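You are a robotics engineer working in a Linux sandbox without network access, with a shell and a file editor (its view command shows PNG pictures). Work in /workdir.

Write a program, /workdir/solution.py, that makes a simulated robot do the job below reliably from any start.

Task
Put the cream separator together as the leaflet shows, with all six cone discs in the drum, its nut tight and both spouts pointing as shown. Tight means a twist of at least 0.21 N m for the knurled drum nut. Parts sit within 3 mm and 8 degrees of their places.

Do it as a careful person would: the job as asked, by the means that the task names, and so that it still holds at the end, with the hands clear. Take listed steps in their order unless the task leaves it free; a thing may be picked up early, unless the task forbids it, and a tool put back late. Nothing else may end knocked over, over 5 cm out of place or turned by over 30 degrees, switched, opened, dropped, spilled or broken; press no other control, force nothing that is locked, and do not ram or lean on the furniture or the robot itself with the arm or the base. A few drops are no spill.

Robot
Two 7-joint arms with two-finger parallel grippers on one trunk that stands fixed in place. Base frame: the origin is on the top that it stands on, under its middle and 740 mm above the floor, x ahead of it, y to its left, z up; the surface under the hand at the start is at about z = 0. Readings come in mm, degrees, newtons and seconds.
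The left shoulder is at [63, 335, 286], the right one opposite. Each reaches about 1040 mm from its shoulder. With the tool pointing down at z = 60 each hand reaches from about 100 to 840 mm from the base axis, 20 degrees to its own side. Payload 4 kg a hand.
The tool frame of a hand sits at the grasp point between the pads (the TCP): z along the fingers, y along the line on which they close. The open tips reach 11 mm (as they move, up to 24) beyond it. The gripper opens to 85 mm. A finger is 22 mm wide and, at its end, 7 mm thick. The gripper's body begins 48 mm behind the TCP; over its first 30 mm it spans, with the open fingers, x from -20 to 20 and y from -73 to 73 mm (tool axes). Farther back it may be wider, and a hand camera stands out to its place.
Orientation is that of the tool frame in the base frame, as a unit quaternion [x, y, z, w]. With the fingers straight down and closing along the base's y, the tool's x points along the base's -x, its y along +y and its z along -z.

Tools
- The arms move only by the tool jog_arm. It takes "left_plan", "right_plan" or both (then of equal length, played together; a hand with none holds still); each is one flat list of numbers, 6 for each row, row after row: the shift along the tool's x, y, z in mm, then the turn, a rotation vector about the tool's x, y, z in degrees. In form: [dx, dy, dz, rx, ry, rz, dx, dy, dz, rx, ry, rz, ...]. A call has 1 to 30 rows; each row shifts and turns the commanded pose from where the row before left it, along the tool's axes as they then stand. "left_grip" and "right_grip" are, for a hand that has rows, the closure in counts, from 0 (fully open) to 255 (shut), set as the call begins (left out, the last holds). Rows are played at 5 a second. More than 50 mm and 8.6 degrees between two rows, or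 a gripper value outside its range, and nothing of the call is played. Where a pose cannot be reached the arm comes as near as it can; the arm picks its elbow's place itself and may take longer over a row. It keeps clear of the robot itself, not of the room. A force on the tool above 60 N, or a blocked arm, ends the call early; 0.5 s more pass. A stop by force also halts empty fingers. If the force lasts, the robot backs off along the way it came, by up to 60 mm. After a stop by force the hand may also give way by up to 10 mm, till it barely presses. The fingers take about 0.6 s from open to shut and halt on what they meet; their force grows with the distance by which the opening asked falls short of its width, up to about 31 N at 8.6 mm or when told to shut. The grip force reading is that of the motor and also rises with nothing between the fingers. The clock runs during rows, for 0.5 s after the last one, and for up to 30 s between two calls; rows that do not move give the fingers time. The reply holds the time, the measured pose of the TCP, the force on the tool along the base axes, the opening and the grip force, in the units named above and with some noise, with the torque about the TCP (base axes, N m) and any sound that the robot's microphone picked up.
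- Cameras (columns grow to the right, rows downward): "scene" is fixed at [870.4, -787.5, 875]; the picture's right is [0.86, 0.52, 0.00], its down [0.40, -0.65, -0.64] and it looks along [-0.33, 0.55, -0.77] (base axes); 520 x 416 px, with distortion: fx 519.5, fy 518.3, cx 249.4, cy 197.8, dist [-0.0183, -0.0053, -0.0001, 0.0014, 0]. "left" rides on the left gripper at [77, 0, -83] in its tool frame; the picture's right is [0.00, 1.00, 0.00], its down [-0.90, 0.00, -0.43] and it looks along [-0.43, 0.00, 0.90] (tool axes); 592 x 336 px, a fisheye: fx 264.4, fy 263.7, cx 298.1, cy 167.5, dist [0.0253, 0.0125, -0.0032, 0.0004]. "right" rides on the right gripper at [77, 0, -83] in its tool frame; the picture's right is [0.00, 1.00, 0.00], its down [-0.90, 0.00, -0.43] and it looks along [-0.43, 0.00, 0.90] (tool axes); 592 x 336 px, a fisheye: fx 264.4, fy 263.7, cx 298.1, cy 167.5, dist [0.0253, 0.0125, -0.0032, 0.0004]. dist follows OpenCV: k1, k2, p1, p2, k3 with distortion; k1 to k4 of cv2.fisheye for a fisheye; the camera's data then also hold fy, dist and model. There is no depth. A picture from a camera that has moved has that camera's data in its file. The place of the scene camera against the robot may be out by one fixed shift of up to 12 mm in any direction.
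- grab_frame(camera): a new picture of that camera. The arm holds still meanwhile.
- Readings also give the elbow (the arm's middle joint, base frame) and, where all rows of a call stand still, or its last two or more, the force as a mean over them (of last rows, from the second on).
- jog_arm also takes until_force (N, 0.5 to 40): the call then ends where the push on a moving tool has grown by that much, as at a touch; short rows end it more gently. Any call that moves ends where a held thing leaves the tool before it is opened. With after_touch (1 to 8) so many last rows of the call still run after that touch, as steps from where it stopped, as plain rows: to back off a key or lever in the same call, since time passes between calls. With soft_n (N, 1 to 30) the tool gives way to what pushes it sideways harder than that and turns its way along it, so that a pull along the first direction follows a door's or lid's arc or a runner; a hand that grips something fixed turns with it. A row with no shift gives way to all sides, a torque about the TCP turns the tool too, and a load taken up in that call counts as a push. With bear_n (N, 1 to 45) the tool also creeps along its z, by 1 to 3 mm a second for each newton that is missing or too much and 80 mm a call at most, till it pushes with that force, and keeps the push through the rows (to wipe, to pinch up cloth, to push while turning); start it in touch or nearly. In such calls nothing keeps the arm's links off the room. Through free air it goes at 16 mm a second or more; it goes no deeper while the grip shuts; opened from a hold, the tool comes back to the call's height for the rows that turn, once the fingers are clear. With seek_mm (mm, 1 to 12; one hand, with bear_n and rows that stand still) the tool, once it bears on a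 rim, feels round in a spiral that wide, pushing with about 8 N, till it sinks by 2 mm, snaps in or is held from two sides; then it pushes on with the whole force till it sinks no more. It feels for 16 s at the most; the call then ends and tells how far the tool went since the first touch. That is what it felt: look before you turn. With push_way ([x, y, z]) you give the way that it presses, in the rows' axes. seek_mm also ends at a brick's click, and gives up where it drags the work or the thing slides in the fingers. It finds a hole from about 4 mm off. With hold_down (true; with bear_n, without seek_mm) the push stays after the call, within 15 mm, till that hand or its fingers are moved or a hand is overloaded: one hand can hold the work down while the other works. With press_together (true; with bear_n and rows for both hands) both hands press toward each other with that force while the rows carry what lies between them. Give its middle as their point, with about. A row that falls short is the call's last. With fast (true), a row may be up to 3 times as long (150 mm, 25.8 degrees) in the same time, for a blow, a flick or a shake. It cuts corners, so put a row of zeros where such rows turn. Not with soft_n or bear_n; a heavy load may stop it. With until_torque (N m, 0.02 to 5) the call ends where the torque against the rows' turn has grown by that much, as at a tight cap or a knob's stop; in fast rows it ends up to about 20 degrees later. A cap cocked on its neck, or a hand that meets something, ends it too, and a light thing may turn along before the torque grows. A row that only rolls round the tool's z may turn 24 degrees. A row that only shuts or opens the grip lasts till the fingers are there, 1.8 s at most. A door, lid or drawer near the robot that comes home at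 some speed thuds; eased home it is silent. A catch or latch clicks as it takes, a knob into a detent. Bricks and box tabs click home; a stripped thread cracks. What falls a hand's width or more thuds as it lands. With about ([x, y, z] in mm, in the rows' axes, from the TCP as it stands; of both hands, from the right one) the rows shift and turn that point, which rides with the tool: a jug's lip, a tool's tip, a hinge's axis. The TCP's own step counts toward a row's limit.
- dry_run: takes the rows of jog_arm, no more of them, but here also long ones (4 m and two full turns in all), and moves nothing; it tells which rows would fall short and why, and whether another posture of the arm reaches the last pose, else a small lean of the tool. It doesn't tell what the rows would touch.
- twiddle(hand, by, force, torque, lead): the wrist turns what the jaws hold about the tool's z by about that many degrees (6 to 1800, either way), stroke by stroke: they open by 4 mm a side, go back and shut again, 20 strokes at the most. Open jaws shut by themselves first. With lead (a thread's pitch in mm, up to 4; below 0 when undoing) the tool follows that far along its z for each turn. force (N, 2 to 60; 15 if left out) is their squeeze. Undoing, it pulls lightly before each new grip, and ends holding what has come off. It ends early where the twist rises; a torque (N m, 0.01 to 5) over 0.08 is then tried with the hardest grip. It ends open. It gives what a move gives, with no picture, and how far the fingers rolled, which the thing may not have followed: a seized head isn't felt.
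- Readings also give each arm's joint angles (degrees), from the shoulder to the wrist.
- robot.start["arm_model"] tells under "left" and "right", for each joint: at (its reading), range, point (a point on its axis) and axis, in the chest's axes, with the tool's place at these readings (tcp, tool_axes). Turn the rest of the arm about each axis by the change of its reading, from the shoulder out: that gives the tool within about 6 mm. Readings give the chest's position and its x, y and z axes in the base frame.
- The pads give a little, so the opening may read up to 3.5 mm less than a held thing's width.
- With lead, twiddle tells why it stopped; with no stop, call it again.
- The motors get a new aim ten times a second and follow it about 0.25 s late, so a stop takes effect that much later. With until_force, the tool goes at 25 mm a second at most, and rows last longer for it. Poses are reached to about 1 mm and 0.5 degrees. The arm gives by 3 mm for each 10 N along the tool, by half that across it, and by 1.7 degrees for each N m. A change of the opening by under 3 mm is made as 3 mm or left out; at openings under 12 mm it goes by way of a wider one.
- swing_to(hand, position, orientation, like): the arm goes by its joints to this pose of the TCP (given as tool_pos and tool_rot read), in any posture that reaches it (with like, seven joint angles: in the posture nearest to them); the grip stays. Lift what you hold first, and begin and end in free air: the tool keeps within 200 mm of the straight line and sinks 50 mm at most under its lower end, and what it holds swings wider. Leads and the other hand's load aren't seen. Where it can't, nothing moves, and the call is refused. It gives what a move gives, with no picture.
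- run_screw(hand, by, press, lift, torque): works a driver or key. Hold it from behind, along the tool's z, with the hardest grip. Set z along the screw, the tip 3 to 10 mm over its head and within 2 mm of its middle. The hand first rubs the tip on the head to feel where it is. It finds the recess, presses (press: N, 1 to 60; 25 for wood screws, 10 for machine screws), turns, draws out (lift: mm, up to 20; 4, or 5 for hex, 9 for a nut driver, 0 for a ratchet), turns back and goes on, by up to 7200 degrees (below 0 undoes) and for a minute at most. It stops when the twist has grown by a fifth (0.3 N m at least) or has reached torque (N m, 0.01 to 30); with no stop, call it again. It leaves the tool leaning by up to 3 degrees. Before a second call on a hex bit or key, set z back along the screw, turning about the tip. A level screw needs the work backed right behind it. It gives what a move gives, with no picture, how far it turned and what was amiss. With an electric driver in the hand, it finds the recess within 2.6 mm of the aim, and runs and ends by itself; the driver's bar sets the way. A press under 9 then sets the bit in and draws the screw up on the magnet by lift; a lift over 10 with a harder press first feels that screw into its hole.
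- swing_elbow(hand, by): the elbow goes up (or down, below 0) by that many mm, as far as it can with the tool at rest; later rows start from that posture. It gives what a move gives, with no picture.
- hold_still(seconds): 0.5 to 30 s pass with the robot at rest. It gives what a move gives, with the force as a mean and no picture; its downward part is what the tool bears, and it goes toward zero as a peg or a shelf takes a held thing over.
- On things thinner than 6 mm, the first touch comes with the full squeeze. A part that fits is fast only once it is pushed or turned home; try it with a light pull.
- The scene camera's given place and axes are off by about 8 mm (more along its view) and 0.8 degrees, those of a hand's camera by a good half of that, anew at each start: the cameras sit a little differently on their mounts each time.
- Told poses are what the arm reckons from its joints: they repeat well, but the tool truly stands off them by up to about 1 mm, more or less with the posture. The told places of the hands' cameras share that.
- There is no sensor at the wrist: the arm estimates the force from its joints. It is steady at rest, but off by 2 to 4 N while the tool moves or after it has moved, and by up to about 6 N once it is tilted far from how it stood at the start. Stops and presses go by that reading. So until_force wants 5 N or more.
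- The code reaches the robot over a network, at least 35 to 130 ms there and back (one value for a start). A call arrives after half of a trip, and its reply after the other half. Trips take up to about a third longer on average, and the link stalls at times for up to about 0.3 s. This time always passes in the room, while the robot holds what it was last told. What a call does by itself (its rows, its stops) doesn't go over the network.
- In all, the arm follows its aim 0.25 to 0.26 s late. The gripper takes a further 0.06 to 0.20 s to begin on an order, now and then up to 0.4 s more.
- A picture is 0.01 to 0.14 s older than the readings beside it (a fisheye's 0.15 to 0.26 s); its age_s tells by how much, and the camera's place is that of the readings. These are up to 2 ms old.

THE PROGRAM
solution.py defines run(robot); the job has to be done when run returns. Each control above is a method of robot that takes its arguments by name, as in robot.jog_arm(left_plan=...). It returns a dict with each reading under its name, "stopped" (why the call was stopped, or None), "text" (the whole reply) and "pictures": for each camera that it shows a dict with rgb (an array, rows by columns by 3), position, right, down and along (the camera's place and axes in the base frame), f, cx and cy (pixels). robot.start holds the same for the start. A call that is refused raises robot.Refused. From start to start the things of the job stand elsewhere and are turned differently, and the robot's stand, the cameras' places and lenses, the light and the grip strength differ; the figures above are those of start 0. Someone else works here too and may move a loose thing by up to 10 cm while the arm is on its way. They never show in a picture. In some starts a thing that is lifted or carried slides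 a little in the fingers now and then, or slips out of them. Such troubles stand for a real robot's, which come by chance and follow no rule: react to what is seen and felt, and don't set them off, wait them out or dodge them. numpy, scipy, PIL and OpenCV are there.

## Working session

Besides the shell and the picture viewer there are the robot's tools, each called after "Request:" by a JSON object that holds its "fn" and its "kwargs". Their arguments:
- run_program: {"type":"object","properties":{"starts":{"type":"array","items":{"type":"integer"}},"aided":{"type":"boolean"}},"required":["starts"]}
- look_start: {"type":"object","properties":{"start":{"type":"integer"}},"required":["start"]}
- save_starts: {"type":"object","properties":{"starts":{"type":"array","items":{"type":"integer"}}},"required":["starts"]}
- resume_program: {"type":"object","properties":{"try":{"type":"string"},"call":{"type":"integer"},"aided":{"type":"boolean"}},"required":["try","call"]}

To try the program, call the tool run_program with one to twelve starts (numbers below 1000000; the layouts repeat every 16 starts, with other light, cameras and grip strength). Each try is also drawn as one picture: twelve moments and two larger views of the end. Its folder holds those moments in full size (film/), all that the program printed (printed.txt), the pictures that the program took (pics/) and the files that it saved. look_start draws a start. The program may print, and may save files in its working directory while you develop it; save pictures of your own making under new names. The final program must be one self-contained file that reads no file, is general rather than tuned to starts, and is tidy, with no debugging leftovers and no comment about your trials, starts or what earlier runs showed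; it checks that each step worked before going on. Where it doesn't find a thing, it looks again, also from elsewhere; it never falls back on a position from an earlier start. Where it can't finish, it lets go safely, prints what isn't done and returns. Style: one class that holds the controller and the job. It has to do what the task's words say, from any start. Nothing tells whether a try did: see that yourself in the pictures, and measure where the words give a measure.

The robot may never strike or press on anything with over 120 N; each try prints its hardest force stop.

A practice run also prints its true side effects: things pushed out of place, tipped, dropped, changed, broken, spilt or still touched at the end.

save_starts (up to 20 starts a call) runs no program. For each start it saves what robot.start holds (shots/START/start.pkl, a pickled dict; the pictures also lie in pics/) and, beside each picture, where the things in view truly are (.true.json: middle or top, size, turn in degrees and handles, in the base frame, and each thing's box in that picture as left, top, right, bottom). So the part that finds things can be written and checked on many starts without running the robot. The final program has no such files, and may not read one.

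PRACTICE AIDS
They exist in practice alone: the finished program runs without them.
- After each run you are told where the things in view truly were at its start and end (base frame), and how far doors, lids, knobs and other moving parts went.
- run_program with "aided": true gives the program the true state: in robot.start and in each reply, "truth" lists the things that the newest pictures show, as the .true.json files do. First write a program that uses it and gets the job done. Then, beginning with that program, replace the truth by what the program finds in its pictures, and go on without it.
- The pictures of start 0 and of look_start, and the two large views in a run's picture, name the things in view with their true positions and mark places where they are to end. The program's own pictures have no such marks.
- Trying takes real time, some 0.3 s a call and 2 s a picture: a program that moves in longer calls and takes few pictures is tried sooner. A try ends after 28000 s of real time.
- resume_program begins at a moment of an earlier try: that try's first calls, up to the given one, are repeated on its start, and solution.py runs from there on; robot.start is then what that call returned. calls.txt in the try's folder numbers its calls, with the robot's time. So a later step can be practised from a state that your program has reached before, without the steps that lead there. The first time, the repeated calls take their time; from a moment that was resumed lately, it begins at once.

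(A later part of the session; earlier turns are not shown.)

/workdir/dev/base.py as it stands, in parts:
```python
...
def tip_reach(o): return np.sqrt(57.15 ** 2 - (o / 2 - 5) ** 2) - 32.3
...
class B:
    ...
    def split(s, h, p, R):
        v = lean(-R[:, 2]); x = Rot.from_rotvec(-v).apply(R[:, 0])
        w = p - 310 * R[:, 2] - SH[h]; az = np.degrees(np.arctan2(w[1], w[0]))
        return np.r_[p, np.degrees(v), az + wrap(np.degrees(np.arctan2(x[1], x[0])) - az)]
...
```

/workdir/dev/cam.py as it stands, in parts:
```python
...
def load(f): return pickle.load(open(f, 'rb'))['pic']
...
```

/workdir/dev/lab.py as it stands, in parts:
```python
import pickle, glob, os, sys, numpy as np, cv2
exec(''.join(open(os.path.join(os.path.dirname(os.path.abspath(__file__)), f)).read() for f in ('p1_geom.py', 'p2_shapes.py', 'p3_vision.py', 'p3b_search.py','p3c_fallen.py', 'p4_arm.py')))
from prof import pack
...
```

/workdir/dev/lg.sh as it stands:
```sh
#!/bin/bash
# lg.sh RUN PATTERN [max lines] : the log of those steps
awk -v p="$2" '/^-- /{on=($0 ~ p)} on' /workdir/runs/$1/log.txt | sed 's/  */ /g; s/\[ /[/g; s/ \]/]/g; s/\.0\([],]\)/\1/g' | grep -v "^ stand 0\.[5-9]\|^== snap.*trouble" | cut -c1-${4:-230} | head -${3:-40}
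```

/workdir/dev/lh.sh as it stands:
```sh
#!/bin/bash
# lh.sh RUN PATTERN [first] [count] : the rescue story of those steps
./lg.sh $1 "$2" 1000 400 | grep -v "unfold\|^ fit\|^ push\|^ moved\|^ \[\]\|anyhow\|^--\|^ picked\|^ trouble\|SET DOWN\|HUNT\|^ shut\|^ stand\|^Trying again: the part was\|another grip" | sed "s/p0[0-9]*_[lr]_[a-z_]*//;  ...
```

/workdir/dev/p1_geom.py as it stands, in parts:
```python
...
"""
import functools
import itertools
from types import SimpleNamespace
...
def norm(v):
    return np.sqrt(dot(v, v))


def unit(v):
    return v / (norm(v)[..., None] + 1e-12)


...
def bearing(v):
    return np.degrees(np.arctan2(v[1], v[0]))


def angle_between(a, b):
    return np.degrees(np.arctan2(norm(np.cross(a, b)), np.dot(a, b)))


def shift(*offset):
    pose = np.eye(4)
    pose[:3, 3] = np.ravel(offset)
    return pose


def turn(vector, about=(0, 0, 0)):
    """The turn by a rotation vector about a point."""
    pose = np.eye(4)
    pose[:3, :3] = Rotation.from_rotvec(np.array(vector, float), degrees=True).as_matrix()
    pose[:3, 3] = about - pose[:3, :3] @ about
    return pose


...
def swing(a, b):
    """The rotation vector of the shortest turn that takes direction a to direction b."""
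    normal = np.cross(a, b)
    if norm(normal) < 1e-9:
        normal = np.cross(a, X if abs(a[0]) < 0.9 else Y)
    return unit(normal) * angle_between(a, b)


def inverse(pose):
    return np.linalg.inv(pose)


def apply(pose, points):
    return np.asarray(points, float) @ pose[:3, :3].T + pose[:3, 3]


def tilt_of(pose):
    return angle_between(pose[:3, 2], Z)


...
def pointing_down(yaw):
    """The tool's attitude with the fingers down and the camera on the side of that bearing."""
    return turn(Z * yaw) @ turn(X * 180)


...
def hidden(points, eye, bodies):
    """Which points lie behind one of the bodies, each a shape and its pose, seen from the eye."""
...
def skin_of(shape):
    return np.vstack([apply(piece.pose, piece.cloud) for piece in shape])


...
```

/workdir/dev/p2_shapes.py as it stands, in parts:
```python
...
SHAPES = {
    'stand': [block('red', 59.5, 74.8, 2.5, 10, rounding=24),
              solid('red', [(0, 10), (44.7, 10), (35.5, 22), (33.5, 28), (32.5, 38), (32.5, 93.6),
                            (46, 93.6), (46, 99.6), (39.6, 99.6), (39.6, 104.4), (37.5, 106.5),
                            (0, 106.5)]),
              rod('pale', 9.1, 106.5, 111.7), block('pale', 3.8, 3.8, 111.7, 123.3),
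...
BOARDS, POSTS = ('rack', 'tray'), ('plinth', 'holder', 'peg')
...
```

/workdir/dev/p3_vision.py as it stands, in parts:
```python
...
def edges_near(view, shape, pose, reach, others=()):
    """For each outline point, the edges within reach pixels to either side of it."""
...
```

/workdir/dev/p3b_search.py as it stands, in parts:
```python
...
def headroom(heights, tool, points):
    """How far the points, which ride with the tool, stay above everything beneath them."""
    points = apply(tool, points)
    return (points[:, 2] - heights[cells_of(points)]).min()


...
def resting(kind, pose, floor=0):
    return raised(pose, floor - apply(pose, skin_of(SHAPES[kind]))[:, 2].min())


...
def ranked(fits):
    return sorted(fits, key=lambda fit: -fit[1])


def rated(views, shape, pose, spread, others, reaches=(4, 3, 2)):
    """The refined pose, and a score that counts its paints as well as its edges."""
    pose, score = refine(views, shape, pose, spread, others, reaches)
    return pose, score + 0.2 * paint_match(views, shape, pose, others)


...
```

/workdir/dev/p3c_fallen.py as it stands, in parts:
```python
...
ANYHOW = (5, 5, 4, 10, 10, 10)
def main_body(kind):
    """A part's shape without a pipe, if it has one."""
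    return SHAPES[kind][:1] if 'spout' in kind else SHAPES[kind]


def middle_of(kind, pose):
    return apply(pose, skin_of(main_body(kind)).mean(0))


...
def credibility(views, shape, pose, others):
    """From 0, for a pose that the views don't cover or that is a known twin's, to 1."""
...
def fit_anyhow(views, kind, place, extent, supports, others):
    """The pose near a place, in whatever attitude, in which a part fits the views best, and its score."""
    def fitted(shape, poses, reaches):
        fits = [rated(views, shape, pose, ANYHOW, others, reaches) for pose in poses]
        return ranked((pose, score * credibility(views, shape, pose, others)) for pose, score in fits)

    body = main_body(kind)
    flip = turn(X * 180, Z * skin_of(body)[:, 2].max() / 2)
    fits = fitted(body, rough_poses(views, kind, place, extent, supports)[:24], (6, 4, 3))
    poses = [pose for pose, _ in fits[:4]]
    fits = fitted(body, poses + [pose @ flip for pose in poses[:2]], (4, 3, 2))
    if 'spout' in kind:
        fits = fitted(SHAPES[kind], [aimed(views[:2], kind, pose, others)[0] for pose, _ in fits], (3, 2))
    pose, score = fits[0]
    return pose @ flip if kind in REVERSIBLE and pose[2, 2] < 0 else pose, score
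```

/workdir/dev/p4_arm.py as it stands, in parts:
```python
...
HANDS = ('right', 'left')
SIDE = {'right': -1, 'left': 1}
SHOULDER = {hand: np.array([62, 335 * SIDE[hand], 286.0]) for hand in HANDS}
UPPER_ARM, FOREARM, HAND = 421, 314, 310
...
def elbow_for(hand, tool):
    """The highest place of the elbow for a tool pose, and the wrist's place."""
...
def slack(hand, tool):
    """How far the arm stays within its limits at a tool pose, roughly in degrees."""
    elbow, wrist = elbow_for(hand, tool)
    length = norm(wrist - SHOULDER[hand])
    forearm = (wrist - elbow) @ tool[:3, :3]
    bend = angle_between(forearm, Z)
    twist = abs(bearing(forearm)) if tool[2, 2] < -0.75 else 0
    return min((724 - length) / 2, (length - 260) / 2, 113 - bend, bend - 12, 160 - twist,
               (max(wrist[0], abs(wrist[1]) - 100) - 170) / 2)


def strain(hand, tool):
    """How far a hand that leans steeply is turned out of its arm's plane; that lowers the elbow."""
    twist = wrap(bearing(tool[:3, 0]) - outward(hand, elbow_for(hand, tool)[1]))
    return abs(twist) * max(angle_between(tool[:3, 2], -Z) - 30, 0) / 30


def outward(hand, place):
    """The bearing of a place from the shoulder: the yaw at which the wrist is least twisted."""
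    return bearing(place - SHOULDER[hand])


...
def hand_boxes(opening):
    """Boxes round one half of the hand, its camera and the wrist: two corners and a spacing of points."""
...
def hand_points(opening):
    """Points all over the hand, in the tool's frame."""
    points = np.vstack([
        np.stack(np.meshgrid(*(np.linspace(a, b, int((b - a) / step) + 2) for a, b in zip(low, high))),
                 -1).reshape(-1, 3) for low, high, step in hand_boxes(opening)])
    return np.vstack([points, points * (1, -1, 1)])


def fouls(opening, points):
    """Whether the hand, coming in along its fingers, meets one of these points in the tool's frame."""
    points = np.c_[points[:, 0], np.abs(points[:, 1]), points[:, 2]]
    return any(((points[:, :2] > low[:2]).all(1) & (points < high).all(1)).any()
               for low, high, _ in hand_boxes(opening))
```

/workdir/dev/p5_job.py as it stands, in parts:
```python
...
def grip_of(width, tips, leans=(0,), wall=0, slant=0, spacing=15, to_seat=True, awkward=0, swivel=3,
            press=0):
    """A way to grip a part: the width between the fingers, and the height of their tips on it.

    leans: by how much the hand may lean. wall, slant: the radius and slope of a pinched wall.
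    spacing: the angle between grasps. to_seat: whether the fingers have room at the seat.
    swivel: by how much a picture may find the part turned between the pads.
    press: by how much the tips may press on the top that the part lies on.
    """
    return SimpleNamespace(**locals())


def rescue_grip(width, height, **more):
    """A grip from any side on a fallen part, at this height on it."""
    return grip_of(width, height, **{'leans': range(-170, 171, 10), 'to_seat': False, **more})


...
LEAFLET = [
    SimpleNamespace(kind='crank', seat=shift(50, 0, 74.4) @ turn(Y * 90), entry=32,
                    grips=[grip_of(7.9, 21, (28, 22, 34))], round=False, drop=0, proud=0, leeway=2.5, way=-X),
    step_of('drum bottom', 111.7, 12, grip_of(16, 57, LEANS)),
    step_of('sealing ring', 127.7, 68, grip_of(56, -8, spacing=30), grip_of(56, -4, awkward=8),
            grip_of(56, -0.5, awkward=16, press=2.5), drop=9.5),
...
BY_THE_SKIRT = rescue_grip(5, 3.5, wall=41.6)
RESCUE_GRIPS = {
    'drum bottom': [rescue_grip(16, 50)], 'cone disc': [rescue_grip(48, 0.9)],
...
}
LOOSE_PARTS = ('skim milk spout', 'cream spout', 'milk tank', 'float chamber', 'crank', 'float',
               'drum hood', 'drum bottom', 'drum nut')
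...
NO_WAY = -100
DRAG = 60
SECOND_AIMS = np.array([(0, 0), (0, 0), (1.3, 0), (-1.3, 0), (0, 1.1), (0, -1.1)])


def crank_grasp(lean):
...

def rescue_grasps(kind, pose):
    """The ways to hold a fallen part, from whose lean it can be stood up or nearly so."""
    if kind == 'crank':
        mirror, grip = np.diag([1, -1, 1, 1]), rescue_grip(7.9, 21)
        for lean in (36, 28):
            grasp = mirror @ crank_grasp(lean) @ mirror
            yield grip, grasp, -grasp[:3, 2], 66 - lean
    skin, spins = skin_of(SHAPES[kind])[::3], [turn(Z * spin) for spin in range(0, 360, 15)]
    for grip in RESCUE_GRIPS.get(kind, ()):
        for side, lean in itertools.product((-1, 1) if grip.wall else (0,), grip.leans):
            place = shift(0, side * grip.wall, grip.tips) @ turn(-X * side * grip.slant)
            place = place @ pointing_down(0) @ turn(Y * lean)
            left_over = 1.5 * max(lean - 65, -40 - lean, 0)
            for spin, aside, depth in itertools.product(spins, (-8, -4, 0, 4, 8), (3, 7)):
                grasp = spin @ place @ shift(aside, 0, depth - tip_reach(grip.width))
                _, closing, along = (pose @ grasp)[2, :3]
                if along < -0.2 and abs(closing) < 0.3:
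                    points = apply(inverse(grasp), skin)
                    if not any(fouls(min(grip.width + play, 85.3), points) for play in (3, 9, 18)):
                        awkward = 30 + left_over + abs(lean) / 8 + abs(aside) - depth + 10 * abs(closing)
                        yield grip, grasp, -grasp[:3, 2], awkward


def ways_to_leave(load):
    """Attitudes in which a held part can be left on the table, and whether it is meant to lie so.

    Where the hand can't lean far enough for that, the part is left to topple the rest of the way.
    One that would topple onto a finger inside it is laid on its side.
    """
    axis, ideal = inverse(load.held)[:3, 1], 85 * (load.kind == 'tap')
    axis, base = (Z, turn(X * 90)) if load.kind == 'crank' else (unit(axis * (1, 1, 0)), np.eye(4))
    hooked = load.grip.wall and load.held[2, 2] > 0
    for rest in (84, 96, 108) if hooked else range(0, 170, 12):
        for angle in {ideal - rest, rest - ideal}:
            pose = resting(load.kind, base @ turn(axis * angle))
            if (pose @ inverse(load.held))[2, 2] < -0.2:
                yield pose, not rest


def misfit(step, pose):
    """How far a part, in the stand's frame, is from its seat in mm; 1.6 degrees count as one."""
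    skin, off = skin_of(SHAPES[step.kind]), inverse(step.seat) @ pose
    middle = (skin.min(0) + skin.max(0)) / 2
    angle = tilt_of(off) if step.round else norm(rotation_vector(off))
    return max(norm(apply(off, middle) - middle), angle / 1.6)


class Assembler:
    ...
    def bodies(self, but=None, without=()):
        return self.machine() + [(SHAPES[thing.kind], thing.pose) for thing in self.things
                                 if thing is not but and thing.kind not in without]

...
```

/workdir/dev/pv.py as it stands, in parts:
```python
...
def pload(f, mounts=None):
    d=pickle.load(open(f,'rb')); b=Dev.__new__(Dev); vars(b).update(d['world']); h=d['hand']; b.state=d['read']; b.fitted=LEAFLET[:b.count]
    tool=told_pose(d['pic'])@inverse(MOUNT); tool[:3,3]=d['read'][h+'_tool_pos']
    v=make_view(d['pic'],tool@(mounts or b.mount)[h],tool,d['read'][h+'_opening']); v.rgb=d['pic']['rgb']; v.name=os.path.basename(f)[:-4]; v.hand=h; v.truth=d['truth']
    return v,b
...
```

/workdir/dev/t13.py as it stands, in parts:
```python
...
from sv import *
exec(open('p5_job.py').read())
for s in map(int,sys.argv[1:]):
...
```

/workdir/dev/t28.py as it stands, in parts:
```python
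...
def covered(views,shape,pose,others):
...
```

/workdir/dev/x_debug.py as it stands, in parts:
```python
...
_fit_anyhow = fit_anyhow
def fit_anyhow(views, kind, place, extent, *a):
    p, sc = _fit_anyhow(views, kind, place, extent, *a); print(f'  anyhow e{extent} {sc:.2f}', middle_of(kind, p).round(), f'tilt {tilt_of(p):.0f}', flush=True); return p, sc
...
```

```bash
cd /workdir/dev; mkdir -p old/c10 && cp p*.py x_debug.py e21.py old/c10/; cat > t29.py <<'EOF'
exec(open('/workdir/dev/t28.py').read().split("def one")[0])
for f in sorted(glob.glob('/tmp/om_*')):
    t,pose,score,L=pickle.load(open(f,'rb')); kind=t[0][1]
    vs=[pload(x) for x,_,_ in t]; b=vs[0][1]; views=[v for v,_ in vs]
    b.fitted=[[s for s in LEAFLET if s.kind==l.kind and abs(s.seat[2,3]-l.seat[2,3])<.1][0] for l in L]; others=b.bodies(without=BOARDS)
    c=covered(views,SHAPES[kind],pose,others)
    T=[x for x in views[0].truth or [] if kind in x['name'] and (kind!='float' or x['name']==kind) and x['centre'][2]>100]
    rel=inverse(b.stand)@pose
    print(f[8:], len(L), f'sc {score:.2f} cov {c[0]} {c[1]:.2f}', rel[:3,3].round(1), f'tilt {tilt_of(rel):.0f}', [int(x['centre'][2]) for x in T])
EOF
export OMP_NUM_THREADS=1 OPENBLAS_NUM_THREADS=1; python3 t29.py | sed 's/_start//; s/.pkl//'
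```

```text
04180p0068_r_skim_milk_spout 0 sc 0.26 cov 829 0.73 [  1.6  -7.8 176.6] tilt 174 []
04181p0256_r_float_chamber 2 sc 0.77 cov 1709 0.23 [  0.3   1.2 198.2] tilt 0 [219]
04181p0309_r_float 3 sc 0.76 cov 147 0.26 [ -0.1  -0.5 209.5] tilt 1 [224]
04181p0346_r_milk_tank 4 sc 0.34 cov 2661 0.70 [  8.2  -1.4 251.5] tilt 164 []
04384p0077_r_drum_bottom 1 sc 0.78 cov 258 0.16 [  0.8   0.1 112.2] tilt 0 [154]
04384p0102_r_sealing_ring 2 sc 0.78 cov 61 0.42 [  0.5   0.8 126.1] tilt 5 [130]
04384p0122_r_cone_disc 3 sc 0.90 cov 253 0.45 [  0.4  -0.2 132.4] tilt 0 [140]
04384p0263_r_cone_disc 5 sc 0.87 cov 234 0.49 [  0.3   0.1 141.4] tilt 0 [149, 145, 140]
04384p0280_r_drum_hood 6 sc 0.85 cov 1089 0.24 [  0.4  -0.5 131.8] tilt 0 [156]
04385p0066_r_skim_milk_spout 0 sc 0.86 cov 494 0.15 [  0.1  -0.2 100.5] tilt 0 [134]
04385p0103_r_cream_spout 1 sc 0.30 cov 1170 0.70 [  0.   -0.3 155.5] tilt 2 []
04385p0207_r_float_chamber 2 sc 0.72 cov 1674 0.21 [  1.8   0.9 198.2] tilt 0 [219]
04385p0229_r_float 3 sc 0.87 cov 147 0.24 [ -0.   -0.9 209.7] tilt 1 [224]
04385p0256_r_milk_tank 4 sc 0.35 cov 2882 0.63 [ -6.9   0.8 253.4] tilt 165 []
04386p0193_r_skim_milk_spout 0 sc 0.24 cov 855 0.67 [-26.  -19.4 170.4] tilt 155 []
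04387p0084_r_drum_bottom 1 sc 0.78 cov 255 0.10 [  0.1  -0.1 112.4] tilt 0 [154]
04387p0135_r_sealing_ring 2 sc 0.78 cov 70 0.25 [ -0.3   0.1 126.4] tilt 4 [130]
04387p0157_r_cone_disc 3 sc 0.86 cov 263 0.42 [  0.   -0.2 132.7] tilt 0 [140]
04387p0179_r_cone_disc 4 sc 0.62 cov 311 0.82 [  5.1  -3.3 139.5] tilt 24 [140]
04387p0199_r_cone_disc 4 sc 0.63 cov 308 0.87 [ -2.9  -4.8 139.1] tilt 21 [140]
04388p0157_r_drum_bottom 1 sc 0.76 cov 320 0.11 [ -0.    0.  122.3] tilt 2 [164]
04388p0207_r_sealing_ring 2 sc 0.84 cov 139 0.24 [ -1.1   1.6 128.2] tilt 2 [131]
04388p0226_r_cone_disc 3 sc 0.66 cov 165 0.44 [ -1.1   1.5 129.9] tilt 11 []
04388p0266_r_cone_disc 4 sc 0.58 cov 247 0.68 [  1.2  -2.6 136.1] tilt 18 []
04388p0368_r_cone_disc 5 sc 0.54 cov 269 0.74 [  0.3  -0.9 143.2] tilt 6 []
04388p0413_r_drum_hood 6 sc 0.33 cov 956 0.73 [ -3.5  -7.6 127.1] tilt 5 []
04389p0164_r_cream_spout 1 sc 0.32 cov 930 0.70 [-16.8  -0.6 141.6] tilt 23 []
04389p0385_r_float_chamber 2 sc 0.80 cov 1660 0.24 [  1.4   1.5 233.1] tilt 179 [219]
04389p0397_r_float_chamber 2 sc 0.81 cov 1775 0.24 [ -1.7   0.2 198.6] tilt 0 [219]
04389p0472_r_milk_tank 4 sc 0.78 cov 3486 0.11 [  0.4   1.4 233.3] tilt 0 [277]
04389p0500_r_tap 5 sc 0.71 cov 62 0.18 [  1.4  -0.8 259.7] tilt 45 []
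04390p0225_r_float 3 sc 0.76 cov 154 0.22 [ -0.2  -0.1 209.9] tilt 1 [224]
04390p0250_r_milk_tank 4 sc 0.74 cov 3143 0.07 [  0.6  -0.4 233.6] tilt 0 [277]
04390p0279_r_tap 5 sc 0.36 cov 107 0.49 [ 19.1   9.5 333.3] tilt 165 []
04391p0078_l_drum_bottom 1 sc 0.28 cov 310 0.47 [-57.4  -6.5 137.7] tilt 88 []
04392p0080_r_cream_spout 1 sc 0.33 cov 888 0.59 [ -5.1  -7.7 140.3] tilt 12 []
04392p0120_r_cream_spout 1 sc 0.29 cov 1066 0.59 [ -4.3  -9.  140.9] tilt 14 []
04393p0060_r_skim_milk_spout 0 sc 0.25 cov 643 0.73 [-27.4 -11.2 173.2] tilt 158 []
04394p0431_r_tap 5 sc 0.29 cov 109 0.48 [  4.9 -14.7 336.8] tilt 170 []
04394p0526_r_tap 5 sc 0.34 cov 106 0.46 [-21.6  -6.9 334. ] tilt 164 []
04395p0043_r_skim_milk_spout 0 sc 0.26 cov 685 0.66 [ 12.1  10.7 173.9] tilt 167 []
04395p0145_r_skim_milk_spout 0 sc 0.25 cov 778 0.67 [  6.   -8.7 175.8] tilt 171 []
```

```bash
cd /workdir/dev; grep -h -o "!\[[0-9]*\] .*" ../runs/0{37,41,43}_start*/log.txt | sed 's/!\[[0-9]*\] //; s/[0-9.]\+/N/g' | cut -c1-200 | sort | uniq -c | sort -rn | head -24; ./lh.sh 043_start90 tap 1 12;  ./lh.sh 043_start94 tap 1 12; grep -h " cal " ../runs/043_start9{0,4}/log.txt | cut -c1-150
```

```text
     73 stopped in row N (right hand): touch
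     64 fingers rolled: N | strokes: N | stopped: the twist at the wrist rose to the torque asked for
     34 stopped in row N (left hand): touch
     17 heard: thud
     10 right hand out of reach, approached as far as the arm can: row N (row N: joint N at its end (N is at the shoulder); short by N mm and N degrees)
      6 the right upper arm leant on something, up to N N
      4 stopped in row N (right hand): the torque grew by the amount asked; the commanded pose is now the measured one
      4 stopped in row N (right hand): the held thing left the tool; the commanded pose is now the measured one
      4 fingers rolled: N | strokes: N
      2 the right upper arm leant on something, up to N N | stopped in row N (right hand): the arm was blocked (upper arm on something outside); the commanded pose is now the measured one
      2 right hand out of reach, approached as far as the arm can: row N (row N: the arm would meet the robot's body; short by N mm and N degrees)
      2 heard: thud, thud
      1 the right upper arm leant on something, up to N N | stopped in row N (right hand): touch
      1 the right forearm leant on something, up to N N
      1 the left forearm leant on something, up to N N | stopped in row N (left hand): touch
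      1 stopped in row N (left hand): the held thing left the tool; the commanded pose is now the measured one
      1 right hand out of reach, approached as far as the arm can: row N (row N: joint N, N at its end (N is at the shoulder); short by N mm and N degrees)
      1 heard: thud, thud, thud, thud
      1 heard: thud | stopped in row N (right hand): the held thing left the tool; the commanded pose is now the measured one
      1 heard: thud | stopped in row N (left hand): the held thing left the tool; the commanded pose is now the measured one
 plan right 47 grip 21/77 lean 8 [422 -226 112] z[7 2.] y14
 ![263] heard: thud
 DROP carry tap [437. -206. 229.]
Giving up: the tap is nowhere to be seen.
Not fitted: tap.
 plan right 48 grip 21/77 lean 0 [422 -263 111] z[-0. 0.] y14
 ![403] heard: thud
 DROP carry tap [435. -246. 252.]
 found [437 -241. 12] z[46 31] y-39 tilt 80 []
 NO PLAN
 DRAG 0
 dragged r pos [546, -677, 172] open 85 0 q [-47, 48, -25, 62, 19, 73, 78] elb -16 n 500
Trying again: no hand can take the tap as it lies.
Giving up: the tap is nowhere to be seen.
Not fitted: tap.
  cal right 0.55 [ 0.23 -1.59  3.  ] [-0.71 -0.01 -0.05] [519.8 -85.6   0.1] z[ 0. -0.] yaw 89.9 ['T[520.0, -75.0, 62.0] y90.0 t0 z[0.0, 124.0]']
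  cal left 0.55 [-2.72  0.71  0.64] [-0.55  0.07 -0.13] [519.6 -86.2   0.1] z[ 0. -0.] yaw 89.7 ['T[520.0, -75.0, 62.0] y90.0 t0 z[0.0, 124.0]']
  cal right 0.64 [ 1.63 -7.43  0.68] [-0.49  0.09 -0.05] [ 518.9 -137.2    0.2] z[ 0. -0.] yaw 95.9 ['T[518.0, -127.0, 62.0] y96.0 t0 z[0.0, 124.0]']
  cal left 0.54 [4.52 2.78 7.74] [-0.4   0.3   0.03] [ 518.9 -137.1    0.1] z[ 0. -0.] yaw 96.2 ['T[518.0, -127.0, 62.0] y96.0 t0 z[0.0, 124.0]']
```

```bash
cd /workdir/dev; python3 - <<'EOF'
import re
def sub(f, a, b, n=1):
    s = open(f).read(); assert s.count(a) >= 1, (f, a[:60]); assert n != 1 or s.count(a) == 1, (f, a[:60], s.count(a)); open(f, 'w').write(s.replace(a, b))
def between(f, a, b, new):
    s = open(f).read(); i = s.index(a); j = s.index(b, i); open(f, 'w').write(s[:i] + new + s[j:])

sub('p1_geom.py', 'import functools\n', 'import contextlib\nimport functools\n')

# ---- arm
sub('p4_arm.py', "SIDE = {'right': -1, 'left': 1}\n", "OTHER = {'right': 'left', 'left': 'right'}\nSIDE = {'right': -1, 'left': 1}\n")
between('p4_arm.py', 'def strain(', 'def outward(', '''def twist(hand, tool):
    """How far the wrist is twisted. Under a hand that leans steeply, much twist lowers the elbow."""
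    elbow, wrist = elbow_for(hand, tool)
    return abs(bearing((wrist - elbow) @ tool[:3, :3]))


def lean_of(tool):
    return angle_between(tool[:3, 2], -Z)


''')
sub('p4_arm.py', '''    twist = abs(bearing(forearm)) if tool[2, 2] < -0.75 else 0
    return min((724 - length) / 2, (length - 260) / 2, 113 - bend, bend - 12, 160 - twist,
''', '''    twisted = abs(bearing(forearm)) if tool[2, 2] < -0.75 else 0
    return min((724 - length) / 2, (length - 260) / 2, 113 - bend, bend - 12, 160 - twisted,
''')
between('p4_arm.py', 'def fouls(', 'for low, high, _ in hand_boxes(opening))', '''def fouls(opening, points, margin=0):
    """Whether the hand, coming in along its fingers, meets one of these points in the tool's frame."""
    points = np.c_[points[:, 0], np.abs(points[:, 1]), points[:, 2]]
    return any(((points[:, :2] + margin > low[:2]).all(1) & (points - margin < high).all(1)).any()
               ''')
open('p4_arm.py', 'a').write('''

def hands_clash(between, held_width, openings):
    """Whether a hand that comes in and shuts meets the other one, which then opens and leaves.

    between: the pose of the hand that comes, in the other one's frame.
    """
    holding = apply(inverse(between), hand_points(held_width))
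    come = apply(between, hand_points(min(openings)))
    return (any(fouls(opening, holding, 3) for opening in openings)
            or any(fouls(held_width + play, come, 3) for play in (0, 12)))
''')

# ---- fallen parts
between('p3c_fallen.py', 'def fit_anyhow(', "    body = main_body(kind)\n    flip", '''def showing_through(views, shape, pose, others):
    """How clearly the outlines of known bodies show where a part in this pose would cover them."""
    strengths = [np.zeros(40)]
    for view, (other, place) in itertools.product(views, others):
        if norm((place - pose)[:2, 3]) < 150:
            edges = edges_near(view, other, place, 1, [body for body in others if body[1] is not place])
            if edges:
                covered = hidden(edges.points, view.pose[:3, 3], [(shape, pose)])
                strengths.append(edges.strength.max(1)[covered])
    return np.concatenate(strengths).mean()


def fit_anyhow(views, kind, place, extent, supports, others):
    """The pose near a place, in whatever attitude, in which a part fits the views best, and its score."""
    def fitted(shape, poses, reaches):
        skin, fits = skin_of(shape)[::3], []
        for pose in poses:
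            pose, score = rated(views, shape, pose, ANYHOW, others, reaches)
            sunk = -max(headroom(heights, pose, skin) for heights in supports)
            fits.append((pose, score * credibility(views, shape, pose, others) - 0.04 * max(sunk - 2.5, 0)))
        return ranked(fits)

''')

# ---- job
f = 'p5_job.py'
sub(f, '''            press=0):''', '''            press=0, at=0):''')
sub(f, '''    press: by how much the tips may press on the top that the part lies on.
''', '''    press: by how much the tips may press on the top that the part lies on.
    at: how far along the part's x the gripped piece stands.
''')
sub(f, "range(-170, 171, 10)", "range(-170, 181, 10)")
between(f, 'RESCUE_GRIPS = {', 'LOOSE_PARTS =', '''BY_THE_LIP, BY_BOTH_ENDS = rescue_grip(8.9, 35, wall=39.2), rescue_grip(41.6, 20.8, wall=31, slant=90)
RESCUE_GRIPS = {
    'crank': [rescue_grip(21.4, 54, at=54)],
    'drum bottom': [rescue_grip(58, 12), rescue_grip(16, 44)],
    'cone disc': [rescue_grip(48, 0.9)],
    'drum hood': [rescue_grip(58.2, 14)],
    'drum nut': [rescue_grip(28.2, 6), rescue_grip(12, 6, wall=8, slant=90)],
    'skim milk spout': [rescue_grip(67.6, 33.8, wall=31, slant=90), rescue_grip(8.9, 61, wall=39.2),
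                        rescue_grip(5, 7, wall=41.6)],
    'cream spout': [BY_BOTH_ENDS, BY_THE_LIP, BY_THE_SKIRT],
    'float chamber': [BY_BOTH_ENDS, BY_THE_LIP, BY_THE_SKIRT],
    'float': [rescue_grip(44, 6.5), rescue_grip(11.4, 21)],
    'milk tank': [rescue_grip(5.5, 75, wall=71.1, slant=6.3), BY_THE_SKIRT],
    'tap': [rescue_grip(9.4, 52), rescue_grip(9.4, 36), rescue_grip(21.6, 84)],
}
''')
sub(f, "DRAG = 60\n", "DRAG = 60\nSTEEPEST = 50\nMEETING = np.array([420, 0, 450])\n")
sub(f, "SECOND_AIMS = np.array([(0, 0), (0, 0), (1.3, 0), (-1.3, 0), (0, 1.1), (0, -1.1)])",
       "SECOND_AIMS = np.array([(0, 0), (0, 0), (1.3, 0), (-1.3, 0), (0, 1.1), (0, -1.1),\n"
       "                        (1.8, 1.5), (-1.8, -1.5), (1.8, -1.5), (-1.8, 1.5)])")
between(f, 'def rescue_grasps(', 'def misfit(', '''def rescue_grasps(kind, pose):
    """The ways to take a fallen part from above, just to get it off the table."""
    skin, spins = skin_of(SHAPES[kind])[::3], [turn(Z * spin) for spin in range(0, 360, 15)]
    for rank, grip in enumerate(RESCUE_GRIPS.get(kind, ())):
        for side, lean in itertools.product((-1, 1) if grip.wall else (0,), grip.leans):
            place = shift(0, side * grip.wall, grip.tips) @ turn(-X * side * grip.slant)
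            place = place @ pointing_down(0) @ turn(Y * lean)
            for spin, aside, depth in itertools.product(spins, (-5, 0, 5), (3, 7)):
                grasp = shift(grip.at, 0, 0) @ spin @ place @ shift(aside, 0, depth - tip_reach(grip.width))
                _, closing, along = (pose @ grasp)[2, :3]
                if along < -0.64 and abs(closing) < 0.3:
                    points = apply(inverse(grasp), skin)
                    if not any(fouls(min(grip.width + play, 85.3), points) for play in (3, 9, 18)):
                        askew = lean_of(pose @ grasp) / 3 + 10 * abs(closing) + abs(aside)
                        yield grip, grasp, -grasp[:3, 2], 30 + 6 * rank + askew - depth


def meeting_poses(kind, tools):
    """Poses of a part at which both hands, at these tool poses on it, come from their own sides."""
    across = tools['right'][:3, 2] - tools['left'][:3, 2]
    centred = turn(swing(unit(across), Y)) @ shift(-(tools['right'] + tools['left'])[:3, 3] / 2)
    weight_at = middle_of(kind, np.eye(4))
    for roll, pitch in itertools.product((0, 20, -20), range(0, 360, 15)):
        pose = shift(MEETING) @ turn(X * roll) @ turn(Y * pitch) @ centred
        hands = [(hand, pose @ tool) for hand, tool in tools.items()]
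        if all(tool[2, 2] < 0.1 for _, tool in hands):
            ease = min(min(slack(hand, tool), slack(hand, tool @ shift(0, 0, -90)),
                           (115 - twist(hand, tool)) / 2, 20) for hand, tool in hands)
            lever = sum(abs(np.cross(apply(pose, weight_at) - tool[:3, 3], Z) @ tool[:3, 1])
                        for _, tool in hands)
            if ease > 0:
                yield pose, ease - lever / 8 - abs(roll) / 10


def way_to_leave(load):
    """The attitude in which a held part is left on the table, and whether it is meant to lie so.

    Where the hand can't lean far enough for that, the part is left to topple the rest of the way.
    """
    meant = turn(X * 90 * (load.kind == 'crank'))
    lean = swing(-Z, (meant @ inverse(load.held))[:3, 2])
    excess = max(norm(lean) - 40, 0)
    return resting(load.kind, turn(-unit(lean) * excess) @ meant), not excess


''')
EOF
grep -n "strain\|ways_to_leave\|holds(" p5_job.py x_debug.py e21.py
```

```text
p5_job.py:197:    def holds(self, grip):
p5_job.py:611:                     - abs(wrap(yaw - outward(hand, tool[:3, 3]))) / 40 - strain(hand, tool) / 8
p5_job.py:676:        if not self.holds(plan.grip):
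p5_job.py:686:        if not self.move(lifted, step=16) or not self.holds(plan.grip):
p5_job.py:756:            if not self.holds(self.load.grip):
p5_job.py:828:        if step.drop or step.kind == 'tap' or not self.holds(load.grip):
p5_job.py:853:            twist = abs(wrap(bearing(tool[:3, 0]) - outward(hand, tool[:3, 3]))) + 12 * strain(hand, tool)
p5_job.py:859:        for rest, meant in ways_to_leave(self.load):
p5_job.py:913:        if load and not self.holds(load.grip):
```

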